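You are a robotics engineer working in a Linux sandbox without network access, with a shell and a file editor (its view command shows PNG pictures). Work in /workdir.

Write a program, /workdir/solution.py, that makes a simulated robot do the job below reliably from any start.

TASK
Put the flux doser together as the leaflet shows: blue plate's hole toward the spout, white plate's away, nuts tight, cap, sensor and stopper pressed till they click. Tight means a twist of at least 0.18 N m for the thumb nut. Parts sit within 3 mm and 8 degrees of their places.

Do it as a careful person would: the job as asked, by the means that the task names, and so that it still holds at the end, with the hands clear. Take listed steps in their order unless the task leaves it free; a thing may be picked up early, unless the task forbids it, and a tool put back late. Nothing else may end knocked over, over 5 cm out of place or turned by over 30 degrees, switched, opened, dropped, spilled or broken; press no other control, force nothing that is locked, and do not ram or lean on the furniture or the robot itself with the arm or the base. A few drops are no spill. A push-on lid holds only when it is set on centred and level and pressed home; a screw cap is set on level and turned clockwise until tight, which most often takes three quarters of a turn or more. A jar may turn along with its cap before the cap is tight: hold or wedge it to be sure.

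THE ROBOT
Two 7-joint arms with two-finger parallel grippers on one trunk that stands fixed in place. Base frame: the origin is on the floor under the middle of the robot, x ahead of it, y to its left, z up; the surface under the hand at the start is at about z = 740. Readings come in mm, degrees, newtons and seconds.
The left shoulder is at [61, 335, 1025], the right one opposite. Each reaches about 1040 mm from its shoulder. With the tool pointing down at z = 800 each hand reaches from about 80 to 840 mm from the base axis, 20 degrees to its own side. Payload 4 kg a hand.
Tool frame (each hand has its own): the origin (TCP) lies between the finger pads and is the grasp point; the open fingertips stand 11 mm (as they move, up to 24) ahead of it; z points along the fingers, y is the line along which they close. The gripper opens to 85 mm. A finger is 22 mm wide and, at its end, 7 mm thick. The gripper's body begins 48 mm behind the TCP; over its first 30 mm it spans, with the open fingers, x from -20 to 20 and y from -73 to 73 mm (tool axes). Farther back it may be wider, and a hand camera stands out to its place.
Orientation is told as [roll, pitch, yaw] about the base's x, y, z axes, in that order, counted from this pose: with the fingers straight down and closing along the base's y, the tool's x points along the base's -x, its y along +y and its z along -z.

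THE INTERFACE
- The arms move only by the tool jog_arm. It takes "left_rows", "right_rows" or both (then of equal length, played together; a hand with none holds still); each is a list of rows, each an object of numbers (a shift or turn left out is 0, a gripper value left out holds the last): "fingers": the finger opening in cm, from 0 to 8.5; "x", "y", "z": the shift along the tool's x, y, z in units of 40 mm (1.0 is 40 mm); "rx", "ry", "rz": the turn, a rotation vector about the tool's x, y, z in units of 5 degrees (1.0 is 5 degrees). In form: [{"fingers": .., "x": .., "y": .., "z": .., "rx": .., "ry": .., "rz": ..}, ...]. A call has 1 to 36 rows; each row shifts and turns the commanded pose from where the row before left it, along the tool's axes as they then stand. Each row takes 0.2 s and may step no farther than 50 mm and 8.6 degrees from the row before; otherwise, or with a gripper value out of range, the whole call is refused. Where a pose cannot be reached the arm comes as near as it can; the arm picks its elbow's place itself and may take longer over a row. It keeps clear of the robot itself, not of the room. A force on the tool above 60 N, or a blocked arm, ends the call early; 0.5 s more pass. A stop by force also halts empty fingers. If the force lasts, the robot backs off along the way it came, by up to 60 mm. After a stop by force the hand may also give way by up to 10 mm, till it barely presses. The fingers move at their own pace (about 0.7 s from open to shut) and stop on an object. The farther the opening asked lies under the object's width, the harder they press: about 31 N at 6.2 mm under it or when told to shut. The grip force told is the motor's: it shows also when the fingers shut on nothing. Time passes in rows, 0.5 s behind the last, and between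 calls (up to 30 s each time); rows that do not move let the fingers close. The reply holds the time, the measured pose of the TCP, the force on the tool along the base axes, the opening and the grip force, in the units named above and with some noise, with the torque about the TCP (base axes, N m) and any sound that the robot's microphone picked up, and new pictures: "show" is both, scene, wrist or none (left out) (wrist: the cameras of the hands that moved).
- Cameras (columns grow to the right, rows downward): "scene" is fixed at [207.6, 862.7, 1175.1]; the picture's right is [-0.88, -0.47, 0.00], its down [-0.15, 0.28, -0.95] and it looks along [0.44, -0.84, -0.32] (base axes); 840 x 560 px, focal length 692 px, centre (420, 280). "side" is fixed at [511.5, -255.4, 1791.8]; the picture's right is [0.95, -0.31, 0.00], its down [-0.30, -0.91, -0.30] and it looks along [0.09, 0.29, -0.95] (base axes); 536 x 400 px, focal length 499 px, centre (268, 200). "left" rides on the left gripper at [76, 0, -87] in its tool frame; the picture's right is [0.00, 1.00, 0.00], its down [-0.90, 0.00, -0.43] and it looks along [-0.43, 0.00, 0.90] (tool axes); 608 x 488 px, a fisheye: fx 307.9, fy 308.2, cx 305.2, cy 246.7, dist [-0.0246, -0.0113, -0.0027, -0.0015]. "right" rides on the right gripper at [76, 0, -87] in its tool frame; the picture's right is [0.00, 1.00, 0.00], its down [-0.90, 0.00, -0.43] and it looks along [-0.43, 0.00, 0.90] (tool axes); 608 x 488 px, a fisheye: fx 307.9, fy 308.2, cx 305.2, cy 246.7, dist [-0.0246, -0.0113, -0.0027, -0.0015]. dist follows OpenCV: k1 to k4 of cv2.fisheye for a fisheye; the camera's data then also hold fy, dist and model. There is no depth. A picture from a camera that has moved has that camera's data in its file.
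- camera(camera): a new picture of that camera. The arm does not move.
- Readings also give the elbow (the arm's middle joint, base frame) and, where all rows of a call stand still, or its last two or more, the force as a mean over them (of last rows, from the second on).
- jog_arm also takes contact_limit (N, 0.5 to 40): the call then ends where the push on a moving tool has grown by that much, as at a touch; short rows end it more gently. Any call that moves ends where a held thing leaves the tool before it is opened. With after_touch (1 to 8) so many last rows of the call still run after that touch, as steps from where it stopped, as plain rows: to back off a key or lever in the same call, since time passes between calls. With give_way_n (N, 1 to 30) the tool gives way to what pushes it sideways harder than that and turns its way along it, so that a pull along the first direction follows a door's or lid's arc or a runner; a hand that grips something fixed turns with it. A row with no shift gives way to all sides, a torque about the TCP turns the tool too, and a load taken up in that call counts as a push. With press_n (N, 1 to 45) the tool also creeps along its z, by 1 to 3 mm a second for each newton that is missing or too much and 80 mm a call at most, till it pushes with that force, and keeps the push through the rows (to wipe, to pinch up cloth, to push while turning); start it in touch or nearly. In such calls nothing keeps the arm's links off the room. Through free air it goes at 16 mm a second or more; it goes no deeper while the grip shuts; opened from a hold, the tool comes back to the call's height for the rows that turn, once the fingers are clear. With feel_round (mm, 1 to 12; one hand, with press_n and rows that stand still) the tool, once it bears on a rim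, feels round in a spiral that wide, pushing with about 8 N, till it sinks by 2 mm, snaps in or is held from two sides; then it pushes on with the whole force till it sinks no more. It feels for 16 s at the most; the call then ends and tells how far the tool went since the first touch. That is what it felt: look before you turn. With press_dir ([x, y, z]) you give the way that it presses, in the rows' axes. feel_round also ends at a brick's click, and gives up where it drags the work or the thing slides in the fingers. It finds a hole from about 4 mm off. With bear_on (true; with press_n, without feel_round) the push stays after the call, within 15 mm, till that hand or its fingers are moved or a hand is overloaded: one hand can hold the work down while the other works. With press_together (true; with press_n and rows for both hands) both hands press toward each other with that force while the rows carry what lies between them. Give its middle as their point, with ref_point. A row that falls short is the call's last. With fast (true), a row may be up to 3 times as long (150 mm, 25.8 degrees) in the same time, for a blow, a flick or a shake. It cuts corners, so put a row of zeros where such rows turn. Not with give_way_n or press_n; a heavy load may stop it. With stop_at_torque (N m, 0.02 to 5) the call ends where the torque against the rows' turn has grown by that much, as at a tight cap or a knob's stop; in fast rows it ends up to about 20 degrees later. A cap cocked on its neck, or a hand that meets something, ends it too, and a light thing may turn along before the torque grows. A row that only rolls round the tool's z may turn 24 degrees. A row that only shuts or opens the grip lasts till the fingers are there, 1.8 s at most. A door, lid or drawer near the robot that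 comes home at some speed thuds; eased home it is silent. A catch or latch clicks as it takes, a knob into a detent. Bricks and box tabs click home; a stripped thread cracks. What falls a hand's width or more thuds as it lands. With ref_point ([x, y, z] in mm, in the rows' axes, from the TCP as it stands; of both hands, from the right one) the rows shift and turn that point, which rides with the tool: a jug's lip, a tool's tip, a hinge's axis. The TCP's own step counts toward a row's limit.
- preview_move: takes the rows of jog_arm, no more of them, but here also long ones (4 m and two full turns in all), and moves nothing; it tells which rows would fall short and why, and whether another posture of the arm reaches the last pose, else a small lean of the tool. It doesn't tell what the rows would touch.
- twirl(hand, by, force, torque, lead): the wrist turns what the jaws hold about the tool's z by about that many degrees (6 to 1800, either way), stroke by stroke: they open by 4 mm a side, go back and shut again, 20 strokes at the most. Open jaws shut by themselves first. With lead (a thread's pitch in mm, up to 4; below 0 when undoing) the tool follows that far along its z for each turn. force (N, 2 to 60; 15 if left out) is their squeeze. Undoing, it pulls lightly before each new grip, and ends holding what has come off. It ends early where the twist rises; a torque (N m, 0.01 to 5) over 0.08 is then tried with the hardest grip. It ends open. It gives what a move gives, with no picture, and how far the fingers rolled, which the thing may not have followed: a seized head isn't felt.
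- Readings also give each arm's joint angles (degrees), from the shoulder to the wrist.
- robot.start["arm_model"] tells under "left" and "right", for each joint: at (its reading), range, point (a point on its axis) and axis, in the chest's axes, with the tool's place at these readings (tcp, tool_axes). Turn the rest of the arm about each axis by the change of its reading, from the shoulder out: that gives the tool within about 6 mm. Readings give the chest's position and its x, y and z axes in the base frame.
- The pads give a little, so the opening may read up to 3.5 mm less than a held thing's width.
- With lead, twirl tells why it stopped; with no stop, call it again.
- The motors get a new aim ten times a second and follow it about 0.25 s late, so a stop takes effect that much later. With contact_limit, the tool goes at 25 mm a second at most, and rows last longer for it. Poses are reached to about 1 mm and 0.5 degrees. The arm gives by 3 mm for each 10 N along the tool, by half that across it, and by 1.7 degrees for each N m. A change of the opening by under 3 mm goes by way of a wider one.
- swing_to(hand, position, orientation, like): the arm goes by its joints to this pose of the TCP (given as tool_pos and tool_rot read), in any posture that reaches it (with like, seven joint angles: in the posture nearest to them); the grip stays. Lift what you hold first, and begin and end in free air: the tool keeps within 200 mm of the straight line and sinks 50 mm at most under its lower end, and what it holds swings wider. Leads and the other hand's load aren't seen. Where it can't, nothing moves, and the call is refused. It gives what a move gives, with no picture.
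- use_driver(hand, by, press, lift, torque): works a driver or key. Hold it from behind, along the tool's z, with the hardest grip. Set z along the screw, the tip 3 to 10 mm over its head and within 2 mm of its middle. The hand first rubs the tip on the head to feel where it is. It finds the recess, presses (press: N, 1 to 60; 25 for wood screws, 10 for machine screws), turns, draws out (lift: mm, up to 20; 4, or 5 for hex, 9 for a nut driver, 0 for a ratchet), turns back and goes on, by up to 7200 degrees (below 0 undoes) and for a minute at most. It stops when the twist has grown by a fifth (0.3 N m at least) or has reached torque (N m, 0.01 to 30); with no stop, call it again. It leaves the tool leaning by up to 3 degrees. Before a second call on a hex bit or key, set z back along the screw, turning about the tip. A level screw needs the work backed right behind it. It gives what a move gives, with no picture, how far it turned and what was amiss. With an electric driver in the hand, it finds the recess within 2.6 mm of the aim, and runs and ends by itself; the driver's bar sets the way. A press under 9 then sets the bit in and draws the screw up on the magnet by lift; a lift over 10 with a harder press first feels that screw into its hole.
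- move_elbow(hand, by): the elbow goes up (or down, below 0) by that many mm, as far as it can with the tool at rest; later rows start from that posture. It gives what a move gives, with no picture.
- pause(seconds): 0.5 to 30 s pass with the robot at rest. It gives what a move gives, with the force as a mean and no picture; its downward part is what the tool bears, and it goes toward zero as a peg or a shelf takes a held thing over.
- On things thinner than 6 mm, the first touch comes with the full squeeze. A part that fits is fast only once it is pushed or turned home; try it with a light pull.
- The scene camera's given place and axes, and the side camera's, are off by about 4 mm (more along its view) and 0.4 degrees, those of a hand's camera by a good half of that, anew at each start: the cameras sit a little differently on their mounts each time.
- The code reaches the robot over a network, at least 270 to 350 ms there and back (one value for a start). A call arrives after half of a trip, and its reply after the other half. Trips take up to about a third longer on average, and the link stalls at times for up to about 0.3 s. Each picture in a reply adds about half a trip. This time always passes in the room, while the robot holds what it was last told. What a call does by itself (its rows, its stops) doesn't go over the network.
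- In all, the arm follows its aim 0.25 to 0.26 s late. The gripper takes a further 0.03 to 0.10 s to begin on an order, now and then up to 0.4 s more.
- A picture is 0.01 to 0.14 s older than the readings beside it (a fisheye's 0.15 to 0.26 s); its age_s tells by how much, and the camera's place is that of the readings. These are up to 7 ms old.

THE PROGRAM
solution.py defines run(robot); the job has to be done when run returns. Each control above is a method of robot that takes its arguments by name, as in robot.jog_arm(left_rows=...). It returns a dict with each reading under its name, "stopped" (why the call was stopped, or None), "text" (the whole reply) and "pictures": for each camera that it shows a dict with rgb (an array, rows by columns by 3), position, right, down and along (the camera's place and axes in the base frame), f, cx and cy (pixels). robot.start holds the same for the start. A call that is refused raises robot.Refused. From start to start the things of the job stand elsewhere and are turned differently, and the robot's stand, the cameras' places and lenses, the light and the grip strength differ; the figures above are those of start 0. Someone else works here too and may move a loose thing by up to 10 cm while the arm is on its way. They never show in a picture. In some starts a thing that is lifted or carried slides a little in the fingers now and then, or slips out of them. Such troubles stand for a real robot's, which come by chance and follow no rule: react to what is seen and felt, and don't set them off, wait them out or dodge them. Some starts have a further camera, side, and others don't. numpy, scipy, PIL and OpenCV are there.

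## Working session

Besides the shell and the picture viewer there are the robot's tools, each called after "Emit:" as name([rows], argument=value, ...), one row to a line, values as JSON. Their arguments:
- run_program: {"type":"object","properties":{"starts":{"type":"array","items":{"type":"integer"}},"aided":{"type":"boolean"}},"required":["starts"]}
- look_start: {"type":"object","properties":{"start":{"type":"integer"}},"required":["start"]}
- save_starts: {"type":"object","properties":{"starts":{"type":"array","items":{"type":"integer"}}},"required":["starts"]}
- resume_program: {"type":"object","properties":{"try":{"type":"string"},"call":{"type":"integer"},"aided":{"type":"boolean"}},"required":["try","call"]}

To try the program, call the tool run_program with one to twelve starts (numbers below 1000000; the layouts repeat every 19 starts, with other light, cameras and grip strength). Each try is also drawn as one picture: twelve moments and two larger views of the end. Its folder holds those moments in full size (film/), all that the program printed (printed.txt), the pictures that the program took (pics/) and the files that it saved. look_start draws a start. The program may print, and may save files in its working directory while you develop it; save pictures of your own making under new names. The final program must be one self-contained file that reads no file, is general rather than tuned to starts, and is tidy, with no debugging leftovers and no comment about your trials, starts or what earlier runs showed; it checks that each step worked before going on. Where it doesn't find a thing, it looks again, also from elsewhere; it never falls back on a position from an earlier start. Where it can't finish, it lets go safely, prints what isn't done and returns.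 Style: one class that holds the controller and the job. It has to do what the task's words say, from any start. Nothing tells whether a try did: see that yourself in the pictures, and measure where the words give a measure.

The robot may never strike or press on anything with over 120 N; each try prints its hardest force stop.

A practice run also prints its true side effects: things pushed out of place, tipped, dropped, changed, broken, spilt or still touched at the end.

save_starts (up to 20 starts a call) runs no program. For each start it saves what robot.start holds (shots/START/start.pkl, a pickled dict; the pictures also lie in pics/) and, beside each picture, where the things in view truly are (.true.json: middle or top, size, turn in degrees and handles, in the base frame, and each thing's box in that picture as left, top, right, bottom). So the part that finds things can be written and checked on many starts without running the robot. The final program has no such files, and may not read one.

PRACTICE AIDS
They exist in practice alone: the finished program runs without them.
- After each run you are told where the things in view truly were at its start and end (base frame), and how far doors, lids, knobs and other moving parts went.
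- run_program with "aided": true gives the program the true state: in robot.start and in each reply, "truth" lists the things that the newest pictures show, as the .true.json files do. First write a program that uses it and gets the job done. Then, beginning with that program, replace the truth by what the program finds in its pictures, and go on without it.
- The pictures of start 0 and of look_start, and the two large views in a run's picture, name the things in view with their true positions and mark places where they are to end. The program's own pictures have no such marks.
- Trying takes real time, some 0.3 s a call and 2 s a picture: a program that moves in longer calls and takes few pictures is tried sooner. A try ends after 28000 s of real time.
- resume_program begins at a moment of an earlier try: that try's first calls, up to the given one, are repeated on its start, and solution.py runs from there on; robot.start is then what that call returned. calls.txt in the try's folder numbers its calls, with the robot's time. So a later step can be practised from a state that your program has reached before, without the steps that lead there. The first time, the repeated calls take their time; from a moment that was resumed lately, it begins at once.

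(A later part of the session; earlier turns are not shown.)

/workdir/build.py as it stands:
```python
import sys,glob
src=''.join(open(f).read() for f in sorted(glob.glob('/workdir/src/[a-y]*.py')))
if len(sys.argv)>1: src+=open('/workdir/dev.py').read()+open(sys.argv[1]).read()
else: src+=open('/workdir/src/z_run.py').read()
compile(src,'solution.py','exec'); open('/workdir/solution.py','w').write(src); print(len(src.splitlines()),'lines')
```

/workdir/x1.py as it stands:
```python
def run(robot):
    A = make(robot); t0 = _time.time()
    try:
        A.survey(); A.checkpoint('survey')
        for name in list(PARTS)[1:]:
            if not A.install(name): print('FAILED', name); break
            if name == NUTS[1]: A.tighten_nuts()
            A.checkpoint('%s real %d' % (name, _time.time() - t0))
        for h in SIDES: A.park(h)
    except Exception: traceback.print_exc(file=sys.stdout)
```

```bash
cd /workdir && ls -la . src src_013 && wc -l src/*.py dev.py build.py x1.py
```

```text
.:
total 436
drwxr-xr-x  8 agent agent   4096 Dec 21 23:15 .
drwxr-xr-x 22 root  root    4096 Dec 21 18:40 ..
-rw-r--r--  1 agent agent  25266 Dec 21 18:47 all.txt
-rw-r--r--  1 agent agent   1829 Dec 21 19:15 base.py
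-rw-r--r--  1 agent agent    343 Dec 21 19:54 build.py
-rw-r--r--  1 agent agent   3159 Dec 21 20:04 bundle.py
-rw-r--r--  1 agent agent   4689 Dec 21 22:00 dev.py
-rw-r--r--  1 agent agent   1709 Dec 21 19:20 explore.py
-rw-r--r--  1 agent agent    612 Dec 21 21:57 lg.py
-rw-r--r--  1 agent agent    564 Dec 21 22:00 o1.txt
-rw-r--r--  1 agent agent    569 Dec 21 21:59 o2.txt
-rw-r--r--  1 agent agent   2599 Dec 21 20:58 off.py
drwxr-xr-x  2 agent agent   4096 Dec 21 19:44 pics
drwxr-xr-x 43 agent agent   4096 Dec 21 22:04 runs
drwxr-xr-x 21 agent agent   4096 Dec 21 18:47 shots
-rw-r--r--  1 agent agent  60420 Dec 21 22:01 solution.py
drwxr-xr-x  2 agent agent   4096 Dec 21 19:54 src
drwxr-xr-x  2 agent agent   4096 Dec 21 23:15 src_013
drwxr-xr-x  3 agent agent   4096 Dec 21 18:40 start0
-rw-r--r--  1 agent agent 213536 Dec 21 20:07 state_44.pkl
-rw-r--r--  1 agent agent   1408 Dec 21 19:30 t1.py
-rw-r--r--  1 agent agent   2383 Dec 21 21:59 t10.py
-rw-r--r--  1 agent agent   1248 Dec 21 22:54 t11.py
-rw-r--r--  1 agent agent   1381 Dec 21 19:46 t2.py
-rw-r--r--  1 agent agent   1011 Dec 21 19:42 t3.py
-rw-r--r--  1 agent agent    726 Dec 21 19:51 t4.py
-rw-r--r--  1 agent agent    568 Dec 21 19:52 t5.py
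-rw-r--r--  1 agent agent   1180 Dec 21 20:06 t6.py
-rw-r--r--  1 agent agent   2519 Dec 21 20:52 t7.py
-rw-r--r--  1 agent agent   1301 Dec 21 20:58 t8.py
-rw-r--r--  1 agent agent    460 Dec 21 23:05 t9.py
-rw-r--r--  1 agent agent   1330 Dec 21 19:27 t_dims.py
-rw-r--r--  1 agent agent   1677 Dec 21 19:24 tools.py
-rw-r--r--  1 agent agent    418 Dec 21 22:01 x1.py
-rw-r--r--  1 agent agent   1405 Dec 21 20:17 x2.py

src:
total 84
drwxr-xr-x 2 agent agent  4096 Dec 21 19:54 .
drwxr-xr-x 8 agent agent  4096 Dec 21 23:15 ..
-rw-r--r-- 1 agent agent  7887 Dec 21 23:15 a_head.py
-rw-r--r-- 1 agent agent  1522 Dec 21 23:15 b_class.py
-rw-r--r-- 1 agent agent  9791 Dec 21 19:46 c_vision.py
-rw-r--r-- 1 agent agent 12525 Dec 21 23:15 d_find.py
-rw-r--r-- 1 agent agent  7934 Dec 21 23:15 e_move.py
-rw-r--r-- 1 agent agent  9971 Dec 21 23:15 f_plan.py
-rw-r--r-- 1 agent agent 13935 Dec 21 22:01 g_job.py

src_013:
total 76
drwxr-xr-x 2 agent agent  4096 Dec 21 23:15 .
drwxr-xr-x 8 agent agent  4096 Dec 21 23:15 ..
-rw-r--r-- 1 agent agent  6623 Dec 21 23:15 a_head.py
-rw-r--r-- 1 agent agent  1380 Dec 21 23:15 b_class.py
-rw-r--r-- 1 agent agent  9791 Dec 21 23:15 c_vision.py
-rw-r--r-- 1 agent agent 10362 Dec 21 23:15 d_find.py
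-rw-r--r-- 1 agent agent  6628 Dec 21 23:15 e_move.py
-rw-r--r-- 1 agent agent  6594 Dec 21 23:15 f_plan.py
-rw-r--r-- 1 agent agent 13935 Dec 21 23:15 g_job.py
  189 src/a_head.py
   39 src/b_class.py
  167 src/c_vision.py
  203 src/d_find.py
  146 src/e_move.py
  162 src/f_plan.py
  272 src/g_job.py
   72 dev.py
    5 build.py
   10 x1.py
 1265 total
```

```bash
cd /workdir && cat src/a_head.py src/b_class.py
```

```text
"""Assembles the flux doser from its loose parts, in the order of the leaflet."""
import re
from collections import namedtuple

import cv2
import numpy as np
from scipy import fft
from scipy.spatial import cKDTree
from scipy.spatial.transform import Rotation

# Lengths are in mm, angles in degrees, poses are 4 x 4 matrices.
# A solid is (form, x, y, half size in x, half size in y, bottom, top) in its part's frame, whose
# origin lies in the middle of the part's underside. A flat solid is the mouth of a hole.
# A hold is (x, y, yaw, width, height of the fingertips) in the same frame. A part's entry is the
# height over its seat at which it first meets the drive.
Part = namedtuple('Part', 'solids symmetry colour holds seat entry fastening')
# A dropped part may come to rest at some tilts. It is then gripped by its waist, which has a width
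# between two heights; the fingers have to stay above the floor's height.
Tumble = namedtuple('Tumble', 'tilts width low high floor')
# A grip is the tool's pose in the part's frame. The part is taken from a pose either to a seat (in
# the drive's frame) or to a place on the table.
Grasp = namedtuple('Grasp', 'cost hand grip width pose seat place')
Held = namedtuple('Held', 'name hand pose width seat place')
View = namedtuple('View', 'hand image lens camera tool opening')


def box(length, width, low, high, x=0.0, y=0.0):
    return 'box', x, y, length / 2, width / 2, low, high


def rod(diameter, low, high, x=0.0, y=0.0, form='rod'):
    return form, x, y, diameter / 2, diameter / 2, low, high


def hole(diameter, level, x=0.0, y=0.0):
    return rod(diameter, level, level, x, y)


def plate(thickness):
    return [box(112.1, 54.1, 0, thickness), hole(6.8, thickness, -STUD), hole(6.8, thickness, STUD)]


def across(*offsets):
    return [(x, 0, yaw, 54, 2) for x in offsets for yaw in (0, 180)]


TABLE = 740.0
STUD = 45.0
RING = 46
SIDES = {'left': 1, 'right': -1}
SHOULDER = (61, 335, 1025)
WRIST = 309.5
REACH = 728
HOME = (380, 400, 1080)
HOME_JOINTS = [-25, 12, -15, 95, 5, 72, 145]
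SURVEY = ((430, 340, 985, 0), (620, 370, 985, 0), (770, 380, 1030, 20),
          (770, 130, 1030, 20), (620, 110, 985, 0), (430, 100, 985, 0))
ROW_KEYS = ('x', 'y', 'z', 'rx', 'ry', 'rz')
LEANS = (0, 8, 16, 24, 32)
CAMERA = [box(34, 34, -114, -76, 86), box(70, 16, -126, -100, 55), box(90, 50, -170, -126, 45)]
TIGHT = 0.26
THREAD_PITCH = 1.0
FREE_THREAD = 5.4
NUTS = ('first nut', 'second nut')
DOWN = np.diag([-1.0, 1, -1, 1])
MOUNT_SPREAD = (2.5, 2.5, 2.5, 0.3, 0.3, 0.3)
SURE, LIKELY = 0.55, 0.36
CELL = 2.0
TABLE_GRID = np.arange(260, 1020, CELL), np.arange(-600, 640, CELL)
LEVELS = (10, 15, 30, 57)
# Hue and its tolerance, the ranges of saturation and of brightness relative to the table's, and the
# share of a part's surface that has to show the colour.
COLOURS = {
    'grey': (0, 180, (0, 0.16), (0.5, 9), 0.4),
    'clear': (0, 180, (0, 0.16), (0.65, 1.3), 0.95),
    'black': (0, 180, (0, 0.3), (0, 0.7), 0.4),
    'white': (0, 180, (0, 0.2), (1.2, 9), 0.4),
    'blue': (221, 20, (0.3, 1), (0.4, 9), 0.4),
    'green': (148, 20, (0.3, 1), (0.4, 9), 0.4),
    'brown': (32, 8, (0.25, 0.75), (0.45, 1.7), 0.4),
    'red': (2, 9, (0.45, 1), (0.5, 9), 0.4),
    'orange': (20, 9, (0.55, 1), (0.5, 9), 0.4),
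    'yellow': (50, 10, (0.55, 1), (0.8, 9), 0.4),
}
NUT = Part([rod(16, 0, 7.2), rod(25.9, 7.2, 14.8), hole(6.3, 15.8), hole(6.3, 0)], 0, 'black', [(0, 0, 0, 26, 5)],
           (STUD, 0, 163), 14, 'screw')
# The drive, then its parts in the leaflet's order. Sizes are those of the chamfered edges as a camera
# sees them. Seats are in the drive's frame, whose -y points to the spout.
PARTS = {
    'drive': Part([box(158.3, 108.3, 0, 10.2), box(111.2, 59.3, 10.2, 60.4), hole(9.5, 60.4, 0, -14.5),
                   rod(5.8, 60.4, 174, -STUD), rod(5.8, 60.4, 174, STUD), box(8, 8, 60.4, 106), rod(5, 106, 119)]
                  + [hole(5.7, 10.2, x, y) for x in (-68.4, 68.4) for y in (-20, 20)],
                  360, 'grey', [], (0, 0, 0), 0, None),
    'blue plate': Part(plate(9.4) + [hole(11.9, 9.4), hole(9.3, 9.4, 0, -14.5)],
                       360, 'blue', across(-15, 15), (0, 0, 62), 115, 'rest'),
    'wheel': Part([rod(39.6, 0, 11.4), box(8.4, 8.4, 11.4, 11.4)]
                  + [hole(6.4, 11.4, x, y) for x, y in ((14.5, 0), (0, 14.5), (-14.5, 0), (0, -14.5))],
                  90, 'brown', [(0, 0, yaw, 40, 2) for yaw in range(0, 90, 15)], (0, 0, 72), 50, 'rest'),
    'housing': Part(plate(11.5) + [hole(41.8, 11.5)], 180, 'black', across(-15, 15), (0, 0, 72), 105, 'rest'),
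    'white plate': Part(plate(9.4) + [hole(11.9, 9.4), hole(9.3, 9.4, 0, 14.5), hole(40.7, 15), hole(45.1, 15)],
                        360, 'white', across(0, -15, 15) + [(0, 0, yaw, RING, 11) for yaw in (60, 90, 120, 240, 270, 300)],
                        (0, 0, 84), 93, 'rest'),
    'stirrer': Part([rod(18.7, 0, 15), box(8.4, 8.4, 15, 15), box(37.7, 2.8, 0, 11.8), box(2.8, 37.7, 0, 11.8)],
                    90, 'grey', [(0, 0, 45, 25, 7.5)], (0, 0, 94), 28, 'rest'),
    'cap': Part([rod(15.6, 0, 12.6), rod(11.7, 12.6, 15), hole(5.5, 0)], 0, 'red', [(0, 0, 0, 16, 3)], (0, 0, 110.5), 12, 'click'),
    'barrel': Part([rod(51.7, 0, 54.1, form='glass'), hole(45.9, 54.1)], 0, 'clear', [(0, 0, 0, 52, 26)],
                   (0, 0, 94), 32, 'rest'),
    'holder': Part(plate(12.9) + [box(31.9, 40, 0, 12.9, 0, 37.9), hole(18.7, 12.9), hole(12.5, 12.9, 0, 42)],
                   360, 'green', across(-31, 31) + [(0, 44, yaw, 32, 2) for yaw in (90, 270)], (0, 0, 149), 28, 'rest'),
    'first nut': NUT,
    'second nut': NUT._replace(seat=(-STUD, 0, 163)),
    'stopper': Part([rod(17.4, 0, 10), rod(25.9, 10, 11.5), rod(15.3, 11.5, 28.4)], 0, 'yellow',
                    [(0, 0, 0, 16, 15.5)], (0, 0, 153), 10, 'click'),
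    'sensor': Part([rod(11.8, 0, 15), rod(18, 15, 45.6), rod(14.1, 45.6, 56.6)], 0, 'orange',
                   [(0, 0, 0, 18, 24)], (0, 42, 151), 14, 'click'),
}
TUMBLES = {
    'wheel': Tumble((90,), 40, 0, 12, -99),
    'stirrer': Tumble((90, 180), 28, 0, 12, -99),
    'cap': Tumble((90, 180), 16, 0, 12.5, -99),
    'barrel': Tumble((90,), 52, 10, 45, -99),
    **dict.fromkeys(NUTS, Tumble((90, 180), 26, 7, 15, -99)),
    'stopper': Tumble((107, 67), 16, 13, 28, 13.5),
    'sensor': Tumble((90,), 18, 22, 45, 19),
}


def pose_of(position=(0, 0, 0), turn=(0, 0, 0)):
    """The pose with this position and this rotation vector."""
    pose = np.eye(4)
    pose[:3, :3] = Rotation.from_rotvec(turn, degrees=True).as_matrix()
    pose[:3, 3] = position
    return pose


def spin(yaw):
    return pose_of(turn=(0, 0, yaw))


def carry(pose, points):
    return np.asarray(points) @ pose[:3, :3].T + pose[:3, 3]


def inverse(pose):
    return np.linalg.inv(pose)


def turn_of(pose):
    return Rotation.from_matrix(pose[:3, :3]).as_rotvec(degrees=True)


def heading(vector):
    return np.degrees(np.arctan2(vector[1], vector[0]))


def wrap(angle, period=360):
    return (angle + period / 2) % period - period / 2


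def length(vector):
    return np.linalg.norm(vector, axis=-1)


def raised(pose, height):
    return pose_of((0, 0, height)) @ pose


def height_of(name):
    return max(solid[6] for solid in PARTS[name].solids)


def tilt_of(pose):
    return np.degrees(np.arccos(np.clip(pose[2, 2], -1, 1)))


def around(radius, count=6):
    """Level shifts of this length to all sides."""
    return [pose_of(carry(spin(360 * i / count), (radius, 0, 0))) for i in range(count)]


def best_of(results):
    """Of several (pose, score), the one with the highest score."""
    return max(results, key=lambda result: result[1], default=(None, 0))


def blend(start, end, share):
    """The pose that lies this share of the way from one pose to another."""
    change = inverse(start) @ end
    return start @ pose_of(share * change[:3, 3], share * turn_of(change))

class Assembler:
    """The robot's controller and the assembly job."""

    def __init__(self, robot):
        self.robot = robot
        self.tool, self.opening, self.joints, self.force = {}, {}, {}, {}
        self.goal, self.doubt = {}, {}
        self.mount = {hand: np.eye(4) for hand in SIDES}
        self.grey = {}
        self.drive = None
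        self.loose = {}
        self.trail = []
        self.decoys = []
        self.built = []
        self.clutter = np.zeros((0, 3))
        self.leaflet = np.zeros((0, 3))
        self.held = None
        self.heard = ''
        self.read(robot.start)
        for hand in SIDES:
            self.reset_goal(hand)

    @staticmethod
    def fingertip(opening):
        """How far the fingertips stand ahead of the TCP."""
        return float(np.interp(opening, (0, 16, 26, 40, 54, 70, 85), (24.2, 24.2, 23.7, 22.3, 20, 16, 10.9)))

    def gripper(self, opening):
        """The gripper as solids in the tool's frame."""
        tip, inner = self.fingertip(opening), opening / 2
        solids = [box(42, 84, -100, -46), rod(78, -190, -96), rod(90, -340, -190), box(26, 34, -117, -78, -40)]
        for side in (-1, 1):
            solids += [box(24, 9, tip - 20, tip + 1, 0, side * (inner + 4)),
                       box(24, 17, tip - 40, tip - 14, 0, side * (inner + 8)),
                       box(42, 36, tip - 62, tip - 38, 0, side * (inner + 14)),
                       box(42, inner + 22, -82, tip - 58, 0, side * (inner / 2 + 21))]
        return solids
```

```bash
cd /workdir && cat src/c_vision.py src/d_find.py
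```

```text
    # ---- Seeing: outlines of known solids, fitted to the edges in the hand cameras' pictures ----

    def view_of(self, hand, picture, tool, opening):
        camera = np.eye(4)
        axes = np.column_stack([picture[key] for key in ('right', 'down', 'along')])
        camera[:3, :3] = Rotation.from_matrix(axes).as_matrix()
        camera[:3, 3] = picture['position']
        lens = (np.array([picture['f'], picture.get('fy', picture['f'])]),
                np.array([picture['cx'], picture['cy']]), np.array(picture.get('dist', np.zeros(4))))
        return View(hand, np.ascontiguousarray(picture['rgb'][..., :3]), lens, camera, tool, opening)

    def eye(self, view):
        """The camera's pose, corrected for how it sits on its mount."""
        return view.camera @ self.mount[view.hand]

    def project(self, view, points, eye=None):
        local = carry(inverse(self.eye(view) if eye is None else eye), points)
        focal, centre, dist = view.lens
        off_axis = np.hypot(local[..., 0], local[..., 1]) + 1e-9
        angle = np.minimum(np.arctan2(off_axis, local[..., 2]), 1.3)
        bent = angle * np.polyval([*dist[::-1], 1], angle ** 2)
        return centre + focal * local[..., :2] * (bent / off_axis)[..., None]

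    @staticmethod
    def hidden(solids, points, eye):
        """Which points have one of the solids between them and the eye."""
        ray = eye - points + 1e-6
        result = np.zeros(len(points), bool)
        for form, x, y, half_x, half_y, low, high in solids:
            if low == high or form == 'glass':
                continue
            start = points - (x, y, (low + high) / 2)
            half = np.array([half_x, half_y, (high - low) / 2]) - 0.15
            first, second = (-half - start) / ray, (half - start) / ray
            near, far = np.minimum(first, second).max(1), np.maximum(first, second).min(1)
            if form == 'rod':
                a, b = (ray[:, :2] ** 2).sum(1), (start[:, :2] * ray[:, :2]).sum(1)
                root = np.sqrt(np.maximum(b * b - a * ((start[:, :2] ** 2).sum(1) - half[0] ** 2), 0))
                near, far = np.maximum(near, (-b - root) / a), np.minimum(far, (root - b) / a)
            result |= (near < far) & (far > 0) & (near < 1)
        return result

    def in_sight(self, view, points):
        """Which points lie within the picture and are not covered by the gripper."""
        pixels = self.project(view, points)
        focal, centre, _ = view.lens
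        size = np.array(view.image.shape[1::-1])
        inside = (length((pixels - centre) / focal) < 0.96) & ((pixels > 5) & (pixels < size - 6)).all(1)
        back = inverse(view.tool)
        eye = carry(back, self.eye(view)[:3, 3])
        return inside & ~self.hidden(self.gripper(view.opening), carry(back, points), eye)

    @staticmethod
    def edges(solid, eye, step):
        """Points along one solid's rims and upright edges, and the directions of these."""
        form, x, y, half_x, half_y, low, high = solid
        lines, points, directions = [], [], []
        if form == 'box':
            corners = [(x + i * half_x, y + j * half_y) for i, j in ((1, 1), (-1, 1), (-1, -1), (1, -1))]
            lines += [((*corners[i - 1], z), (*corners[i], z)) for z in {low, high} for i in range(4)]
        else:
            angle = np.linspace(0, 2 * np.pi, max(12, int(2 * np.pi * half_x / step)), endpoint=False)
            for z in {low, high}:
                points.append(np.c_[x + half_x * np.cos(angle), y + half_x * np.sin(angle), 0 * angle + z])
                directions.append(np.c_[-np.sin(angle), np.cos(angle), 0 * angle])
            offset = eye[:2] - (x, y)
            aside = np.arccos(min(1, half_x / (length(offset) + 1e-9)))
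            corners = [(x + half_x * np.cos(angle), y + half_x * np.sin(angle))
                       for angle in np.radians(heading(offset)) + np.array([aside, -aside]) if aside]
        if high > low:
            lines += [((*corner, low), (*corner, high)) for corner in corners]
        for start, end in np.array(lines, float).reshape(-1, 2, 3):
            count = int(length(np.cross(end - start, eye - start)) / length(eye - start) / step)
            points.append(start + np.outer((np.arange(count) + 0.5) / max(count, 1), end - start))
            directions.append(np.tile((end - start) / length(end - start), (count, 1)))
        return np.vstack(points), np.vstack(directions)

    def outline(self, solids, eye, step):
        """The edges of a part that show from the eye, in the part's frame."""
        bodies = [solid for solid in solids if solid[6] > solid[5] and solid[0] != 'glass']
        found = []
        for solid in solids:
            points, directions = self.edges(solid, eye, step)
            keep = ~self.hidden(bodies, points, eye)
            for form, x, y, half_x, half_y, low, high in bodies if solid in bodies else ():
                across = np.abs(points[:, :2] - (x, y)) / (half_x - 0.1, half_y - 0.1)
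                within = (across.max(1) if form == 'box' else length(across)) < 1
                keep &= ~(within & (points[:, 2] >= low) & (points[:, 2] <= high))
            found.append(np.hstack([points, directions])[keep])
        found = np.vstack(found)
        return found[:, :3], found[:, 3:]

    def match_edges(self, view, solids, pose, reach, screens=()):
        """Pairs each outline point with the picture's edge within reach (pixels) across it."""
        eye = self.eye(view)[:3, 3]
        step = max(2.5 * length(eye - pose[:3, 3]) / view.lens[0][0], max(s[3] for s in solids) / 40)
        local, directions = self.outline(solids, carry(inverse(pose), eye), step)
        points = carry(pose, local)
        keep = self.in_sight(view, points)
        for other, place in screens:
            keep &= ~self.hidden(other, carry(inverse(place), points), carry(inverse(place), eye))
        if keep.sum() < 4:
            return None
        local, directions = local[keep], directions[keep]
        pixels = self.project(view, points[keep])
        along = self.project(view, carry(pose, local + 0.1 * directions)) - pixels
        along /= length(along)[:, None] + 1e-12
        normal = along[:, ::-1] * (1, -1)
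        offsets = np.arange(-reach - 1.5, reach + 1.6, 0.5)
        grid = pixels[:, None] + offsets[:, None] * normal[:, None]
        image = view.image.astype(np.float32)
        rows = [cv2.remap(image, (grid + shift * along[:, None]).astype(np.float32), None, cv2.INTER_CUBIC)
                for shift in (-1, 0, 1)]
        profile = sum(rows) / 3
        slope = length(profile[:, 2:] - profile[:, :-2])
        slope = (slope[:, 2:] + 2 * slope[:, 1:-1] + slope[:, :-2]) / 4
        before, at, after = slope[:, :-2], slope[:, 1:-1], slope[:, 2:]
        merit = np.sqrt(at) * ((at >= before) & (at >= after)) * np.exp(-0.5 * (offsets[3:-3] / (0.7 * reach)) ** 2)
        each, best = np.arange(len(local)), merit.argmax(1)
        before, at, after = before[each, best], at[each, best], after[each, best]
        shift = offsets[3:-3][best] + 0.25 * np.clip((after - before) / (2 * at - before - after + 1e-6), -1, 1)
        faint = 2 if solids[0][0] == 'glass' else 5
        strength = np.where(merit[each, best] > 0, at, 0)
        return local, normal, (pixels * normal).sum(1) + shift, strength ** 2 / (strength ** 2 + faint ** 2)

    def fit(self, solids, views, pose, spread, reaches=(6, 4, 2.5, 1.5), axes=None, screens=(), calibrate=False):
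        """Moves a part's pose till its outline lies on the pictures' edges.

        spread is how far the pose may plausibly be off (three shifts, three turns) along the given
        axes. With calibrate, the mount of the views' camera is corrected too. Returns the pose and
        the share of the outline that was found.
        """
        frame = np.eye(4)
        frame[:3, :3] = (pose if axes is None else axes)[:3, :3]
        frame[:3, 3] = carry(pose, (0, 0, max(solid[6] for solid in solids) / 2))
        scale = np.r_[spread, MOUNT_SPREAD if calibrate else np.zeros(6)]
        free = np.flatnonzero(scale)
        state = np.zeros(12)

        def placed(values):
            return frame @ pose_of(values[:3], values[3:6]) @ inverse(frame) @ pose

        def misses(values, pairs):
            place = placed(values)
            return np.concatenate([
                (self.project(view, carry(place, local),
                              view.camera @ pose_of(values[6:9], values[9:]) if calibrate else None)
                 * normal).sum(1) - target for view, (local, normal, target, _) in pairs])

        for reach in reaches:
            pairs = [(view, self.match_edges(view, solids, placed(state), reach, screens)) for view in views]
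            pairs = [pair for pair in pairs if pair[1] is not None]
            if not pairs:
                return pose, 0.0
            trust = np.concatenate([match[3] for _, match in pairs])
            miss = misses(state, pairs)
            slopes = np.column_stack([(misses(state + 0.01 * np.eye(12)[i], pairs) - miss) / 0.01 for i in free])
            start, first = state[free], miss
            for width in np.geomspace(reach / 2, reach / 4, 5):
                weight = trust / (1 + (miss / width) ** 2) ** 2 / (2 * width) ** 2
                stiffness = np.diag(scale[free] ** -2.0)
                change = np.linalg.solve(slopes.T @ (slopes * weight[:, None]) + stiffness,
                                         -slopes.T @ (weight * first) - stiffness @ start)
                state[free], miss = start + change, first + slopes @ change
            if calibrate:
                self.mount[views[0].hand] = pose_of(state[6:9], state[9:])
        return placed(state), float(np.mean(trust * np.exp(-0.5 * (miss / 0.6) ** 2)))

    # ---- Finding: maps of the table from above, searched for each part's colour and outline ----

    def plan_view(self, view, level, xs, ys):
        """A picture redrawn as if it showed a level plane from above, and how much each cell counts."""
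        points = np.stack(np.broadcast_arrays(xs[:, None], ys[None], TABLE + level), -1)
        image = cv2.remap(view.image, self.project(view, points).astype(np.float32), None, cv2.INTER_LINEAR)
        coarse = points[::3, ::3]
        seen = self.in_sight(view, coarse.reshape(-1, 3)).reshape(coarse.shape[:2]).astype(np.uint8)
        seen = cv2.erode(np.kron(seen, np.ones((3, 3), np.uint8))[:len(xs), :len(ys)], np.ones((7, 7)))
        ray = self.eye(view)[:3, 3] - points
        weight = seen * (ray[..., 2] / length(ray)) ** 6 * (300 / length(ray)) ** 2
        return image.astype(np.float32), weight.astype(np.float32)

    def table_colour(self, view):
        """The colour of the bare table in a picture."""
        x, y, z = self.eye(view)[:3, 3]
        span = np.linspace(-1, 1, 60) * (z - TABLE)
        points = np.stack(np.broadcast_arrays(x + span[:, None], y + span[None], TABLE), -1).reshape(-1, 3)
        points = points[self.in_sight(view, points)]
        pixels = self.project(view, points).astype(int)
        colours = view.image[pixels[:, 1], pixels[:, 0]].astype(float) + 1
        logs = np.log(colours[::4])
        crowd = (length(logs[:, None] - logs[None]) < 0.15).sum(1) * (colours[::4].mean(1) < 190)
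        return np.median(colours[length(np.log(colours) - logs[crowd.argmax()]) < 0.3], 0)

    def chart(self, views, level, xs, ys):
        """Colours relative to the table's, and edge directions (at double angle), merged over the views."""
        total = np.zeros((len(xs), len(ys), 6), np.float32)
        for view in views:
            x, y, z = self.eye(view)[:3, 3]
            rows, columns = (np.flatnonzero(np.abs(axis - middle) < 1.3 * (z - TABLE) + 40)
                             for axis, middle in ((xs, x), (ys, y)))
            if min(len(rows), len(columns)) < 8:
                continue
            image, weight = self.plan_view(view, level, xs[rows], ys[columns])
            image /= self.grey[view.hand].astype(np.float32)
            dx, dy = (cv2.Sobel(np.sqrt(image), -1, *order, scale=1 / 8) for order in ((0, 1), (1, 0)))
            tensor = np.stack([(dx * dx - dy * dy).sum(2), (2 * dx * dy).sum(2)], -1)
            energy = (dx * dx + dy * dy).sum(2)
            tensor /= (0.5 * energy + cv2.GaussianBlur(energy, (0, 0), 2.5) + 0.012 ** 2)[..., None]
            total[rows[0]:rows[-1] + 1, columns[0]:columns[-1] + 1] += (
                np.dstack([image, tensor, np.ones_like(weight)]) * weight[..., None])
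        seen = total[..., 5] > 1e-3
        merged = total[..., :5] / np.maximum(total[..., 5:], 1e-3)
        return np.where(seen[..., None], merged[..., :3], 1), merged[..., 3:], seen

    @staticmethod
    def has_colour(colours, name):
        """Which of these colours (relative to the table's) go by that name."""
        colours = np.asarray(colours, np.float32)
        hsv = cv2.cvtColor(colours.reshape(1, -1, 3), cv2.COLOR_RGB2HSV).reshape(colours.shape)
        hue, tolerance, saturation, value, _ = COLOURS[name]
        return ((np.abs(wrap(hsv[..., 0] - hue)) <= tolerance)
                & (hsv[..., 1] >= saturation[0]) & (hsv[..., 1] <= saturation[1])
                & (hsv[..., 2] >= value[0]) & (hsv[..., 2] <= value[1]))

    def solids_of(self, name):
        return self.assembly() if name == 'drive' else PARTS[name].solids

    def rest_of(self, name, tilt):
        """A part's pose when it rests on the table at this tilt, with its middle over the origin."""
        if not tilt:
            return pose_of((0, 0, TABLE))
        part = PARTS[name]
        turned = pose_of(turn=(0, tilt, 0)) @ spin(-part.holds[0][2]) @ pose_of((0, 0, -height_of(name) / 2))
        points = np.vstack([self.surface(part.solids, 1), (0, 0, height_of(name))])
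        return raised(turned, TABLE - carry(turned, points)[:, 2].min())

    def candidates(self, kind, tilt, charts, xs, ys, count):
        """The likeliest poses on the charts of a part that rests at this tilt."""
        part, rest = PARTS[kind], self.rest_of(kind, tilt)
        points, directions = self.outline(self.solids_of(kind), carry(inverse(rest), (0, 0, 5000)), CELL)
        points, directions = carry(raised(rest, -TABLE), points), directions @ rest[:3, :3].T
        low = points[:, 2] < max(LEVELS) + 10
        points, directions = points[low], directions[low]
        levels = np.array(LEVELS)[np.abs(points[:, 2:] - LEVELS).argmin(1)]
        radius = length(points[:, :2]).max()
        size = [fft.next_fast_len(len(axis) + int(radius / CELL) + 2) for axis in (xs, ys)]
        fields = {level: fft.fft2(cv2.GaussianBlur(charts[level][1], (0, 0), 0.7) @ np.complex64([1, 1j]), size)
                  for level in set(levels)}
        period = 360 if tilt % 180 or kind == 'holder' else min(part.symmetry, 180)
        yaws = np.arange(0, period or 1, 240 / radius)
        scores = np.zeros((len(yaws), len(xs), len(ys)), np.float32)
        for score, yaw in zip(scores, yaws):
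            cells = np.rint(carry(spin(yaw), points)[:, :2] / CELL).astype(int)
            phase = np.exp(2j * np.radians(heading(directions.T) + yaw + 90)) / len(points)
            product = 0
            for level, field in fields.items():
                kernel = np.zeros(size, np.complex64)
                np.add.at(kernel, tuple(cells.T), phase * (levels == level))
                product = product + field * fft.fft2(kernel).conj()
            score[:] = fft.ifft2(product).real[:len(xs), :len(ys)]
        colours = charts[30 if kind == 'sensor' and not tilt else np.sort(levels)[len(levels) // 2]][0]
        coloured = cv2.GaussianBlur(self.has_colour(colours, part.colour).astype(np.float32), (0, 0),
                                    radius / CELL / 2.5 + 0.8)
        merit = scores.max(0) * np.minimum(coloured / {'grey': 0.8, 'clear': 1}.get(part.colour, 0.2), 1) ** 2
        peaks = np.argwhere((merit == cv2.dilate(merit, np.ones((9, 9)))) & (merit > 0.04))
        peaks = sorted(peaks, key=lambda peak: -merit[tuple(peak)])[:count]
        return [pose_of((xs[i], ys[j], 0), (0, 0, yaws[scores[:, i, j].argmax()])) @ rest for i, j in peaks]

    def best_views(self, views, pose, count=3):
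        """The views that show a place from nearest."""
        middle = carry(pose, [(0, 0, 15)])
        showing = [view for view in views if self.in_sight(view, middle)[0]]
        return sorted(showing, key=lambda view: length((self.eye(view)[:3, 3] - middle[0]) * (2, 2, 1)))[:count]

    def colour_share(self, kind, views, pose):
        """The share of a part's surface that shows its colour, if it has that pose."""
        part = PARTS[kind]
        points = self.surface(part.solids, 3)
        if kind == 'sensor':
            points = points[(points[:, 2] > 20) & (points[:, 2] < 43)]
        for form, x, y, half_x, _, low, high in part.solids:
            if low == high:
                points = points[(length(points[:, :2] - (x, y)) > half_x + 1) | (kind == 'white plate' and half_x > 9)]
        found = [np.zeros(0)]
        for view in views:
            showing = carry(pose, points[~self.hidden(part.solids, points, carry(inverse(pose), self.eye(view)[:3, 3]))])
            pixels = np.rint(self.project(view, showing[self.in_sight(view, showing)])).astype(int)
            if len(pixels):
                found.append(self.has_colour(view.image[pixels[:, 1], pixels[:, 0]] / self.grey[view.hand], part.colour))
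        return np.concatenate(found).sum() / max(1, sum(map(len, found)))

    @staticmethod
    def surface(solids, step):
        """Points all over the solids' faces."""
        found = []
        for form, x, y, half_x, half_y, low, high in solids:
            if high > low:
                axes = [np.linspace(-1, 1, int(2 * half / step) + 2) for half in (half_x, half_y, (high - low) / 2)]
                grid = np.stack(np.meshgrid(*axes), -1).reshape(-1, 3)
                grid = grid[np.abs(grid[:, :2] if form == 'glass' else grid).max(1) == 1]
                if form != 'box':
                    grid[:, :2] *= (np.abs(grid[:, :2]).max(1) / (length(grid[:, :2]) + 1e-9))[:, None]
                found.append(grid * (half_x, half_y, (high - low) / 2) + (x, y, (low + high) / 2))
        return np.vstack(found)

    def examine(self, kind, views, pose, scatter=0):
        """Fits a part that rests on the table near this pose; returns the pose and how well it agrees.

        If it agrees poorly, the fit is also tried from guesses that lie off by the scatter.
        """
        part, solids = PARTS[kind], self.solids_of(kind)
        views, lying = self.best_views(views, pose), abs(pose[2, 2]) < 0.9
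        spread = (4, 4, 0, 0, 0, 10 if lying else 6 if part.symmetry else 0)
        best = self.fit(solids, views, pose, spread, axes=np.eye(4))
        if scatter and best[1] < 0.72:
            best = best_of([best] + [self.fit(solids, views, shift @ pose, spread, axes=np.eye(4))
                                     for shift in around(scatter)])
        if part.symmetry == 360:
            best = best_of([best, self.fit(solids, views, best[0] @ spin(180), spread, (2.5, 1.5))])
        if lying:
            middle = pose_of(carry(best[0], (0, 0, height_of(kind) / 2)))
            best = best_of([best, self.fit(solids, views, middle @ spin(180) @ inverse(middle) @ best[0], spread,
                                           axes=np.eye(4))])
        pose, share = best
        return pose, share * min(1, self.colour_share(kind, views, pose) / COLOURS[part.colour][4]) ** 2

    def detect(self, name, tilt, views, charts, xs, ys):
        """The best pose in a region for a part that rests at this tilt, and its score."""
        found = []
        for pose in self.candidates(name, tilt, charts, xs, ys, 12):
            if len(found) < 6 and not self.taken(pose, name):
                found.append(self.examine(name, views, pose))
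                if found[-1][1] > SURE:
                    break
        return best_of(found)

    def locate(self, names, views, xs, ys, tumbled=False):
        """Looks for these parts within a region of the table and notes where they are."""
        charts = {level: self.chart(views, level, xs, ys) for level in LEVELS}
        for name in names:
            self.loose.pop(name, None)
        for name in sorted(names, key=lambda name: name == 'barrel'):
            pose, score = self.detect(name, 0, views, charts, xs, ys)
            for tilt in TUMBLES[name].tilts if tumbled and name in TUMBLES else ():
                other, other_score = self.detect(name, tilt, views, charts, xs, ys)
                pose, score = best_of([(pose, score), (other, other_score - 0.03)])
            if score > LIKELY:
                self.loose[name] = pose
        return charts

    def taken(self, pose, name):
        """Whether another known thing is at this place, or it has twice proved not to hold the part."""
        on_drive = (self.drive is not None and name != 'drive'
                    and (np.abs((inverse(self.drive) @ pose)[:2, 3]) < (80, 55)).all())
        return (on_drive or any(length(pose[:2, 3] - other[:2, 3]) < 14 for other in self.loose.values())
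                or sum(length(pose[:2, 3] - other[:2, 3]) < 8 for other in self.decoys) > 1)

    def map_clutter(self, chart, xs, ys):
        """Notes what else is on the table: low things, and leaflets that lean back from their front edge."""
        colours, _, seen = chart
        grid = np.stack(np.broadcast_arrays(xs[:, None], ys[None], TABLE + 20), -1)
        distance = cKDTree(self.known_points()[:, :2]).query(grid[..., :2], distance_upper_bound=30)[0]
        odd = ((np.abs(np.log(colours + 1e-3)).max(2) > 0.3) | ~seen) & (distance > 25)
        self.clutter = grid[::3, ::3][odd[::3, ::3]]
        paper = colours.mean(2) * (self.has_colour(colours, 'white') & (distance > 10))
        front = (np.roll(paper, -3, 0) > 1.3 * np.roll(colours.mean(2), 4, 0)).astype(np.uint8)
        front[(xs < 550) | (xs > xs[-8])] = 0
        front = cv2.morphologyEx(front, cv2.MORPH_OPEN, np.ones((1, 41), np.uint8)) > 0
        feet = grid[:, ::4][(front & ~np.roll(front, 1, 0))[:, ::4]] - (-4, 0, 20)
        self.leaflet = (feet[:, None] + np.outer(np.arange(0, 270, 9), (0.55, 0, 1))).reshape(-1, 3)
```

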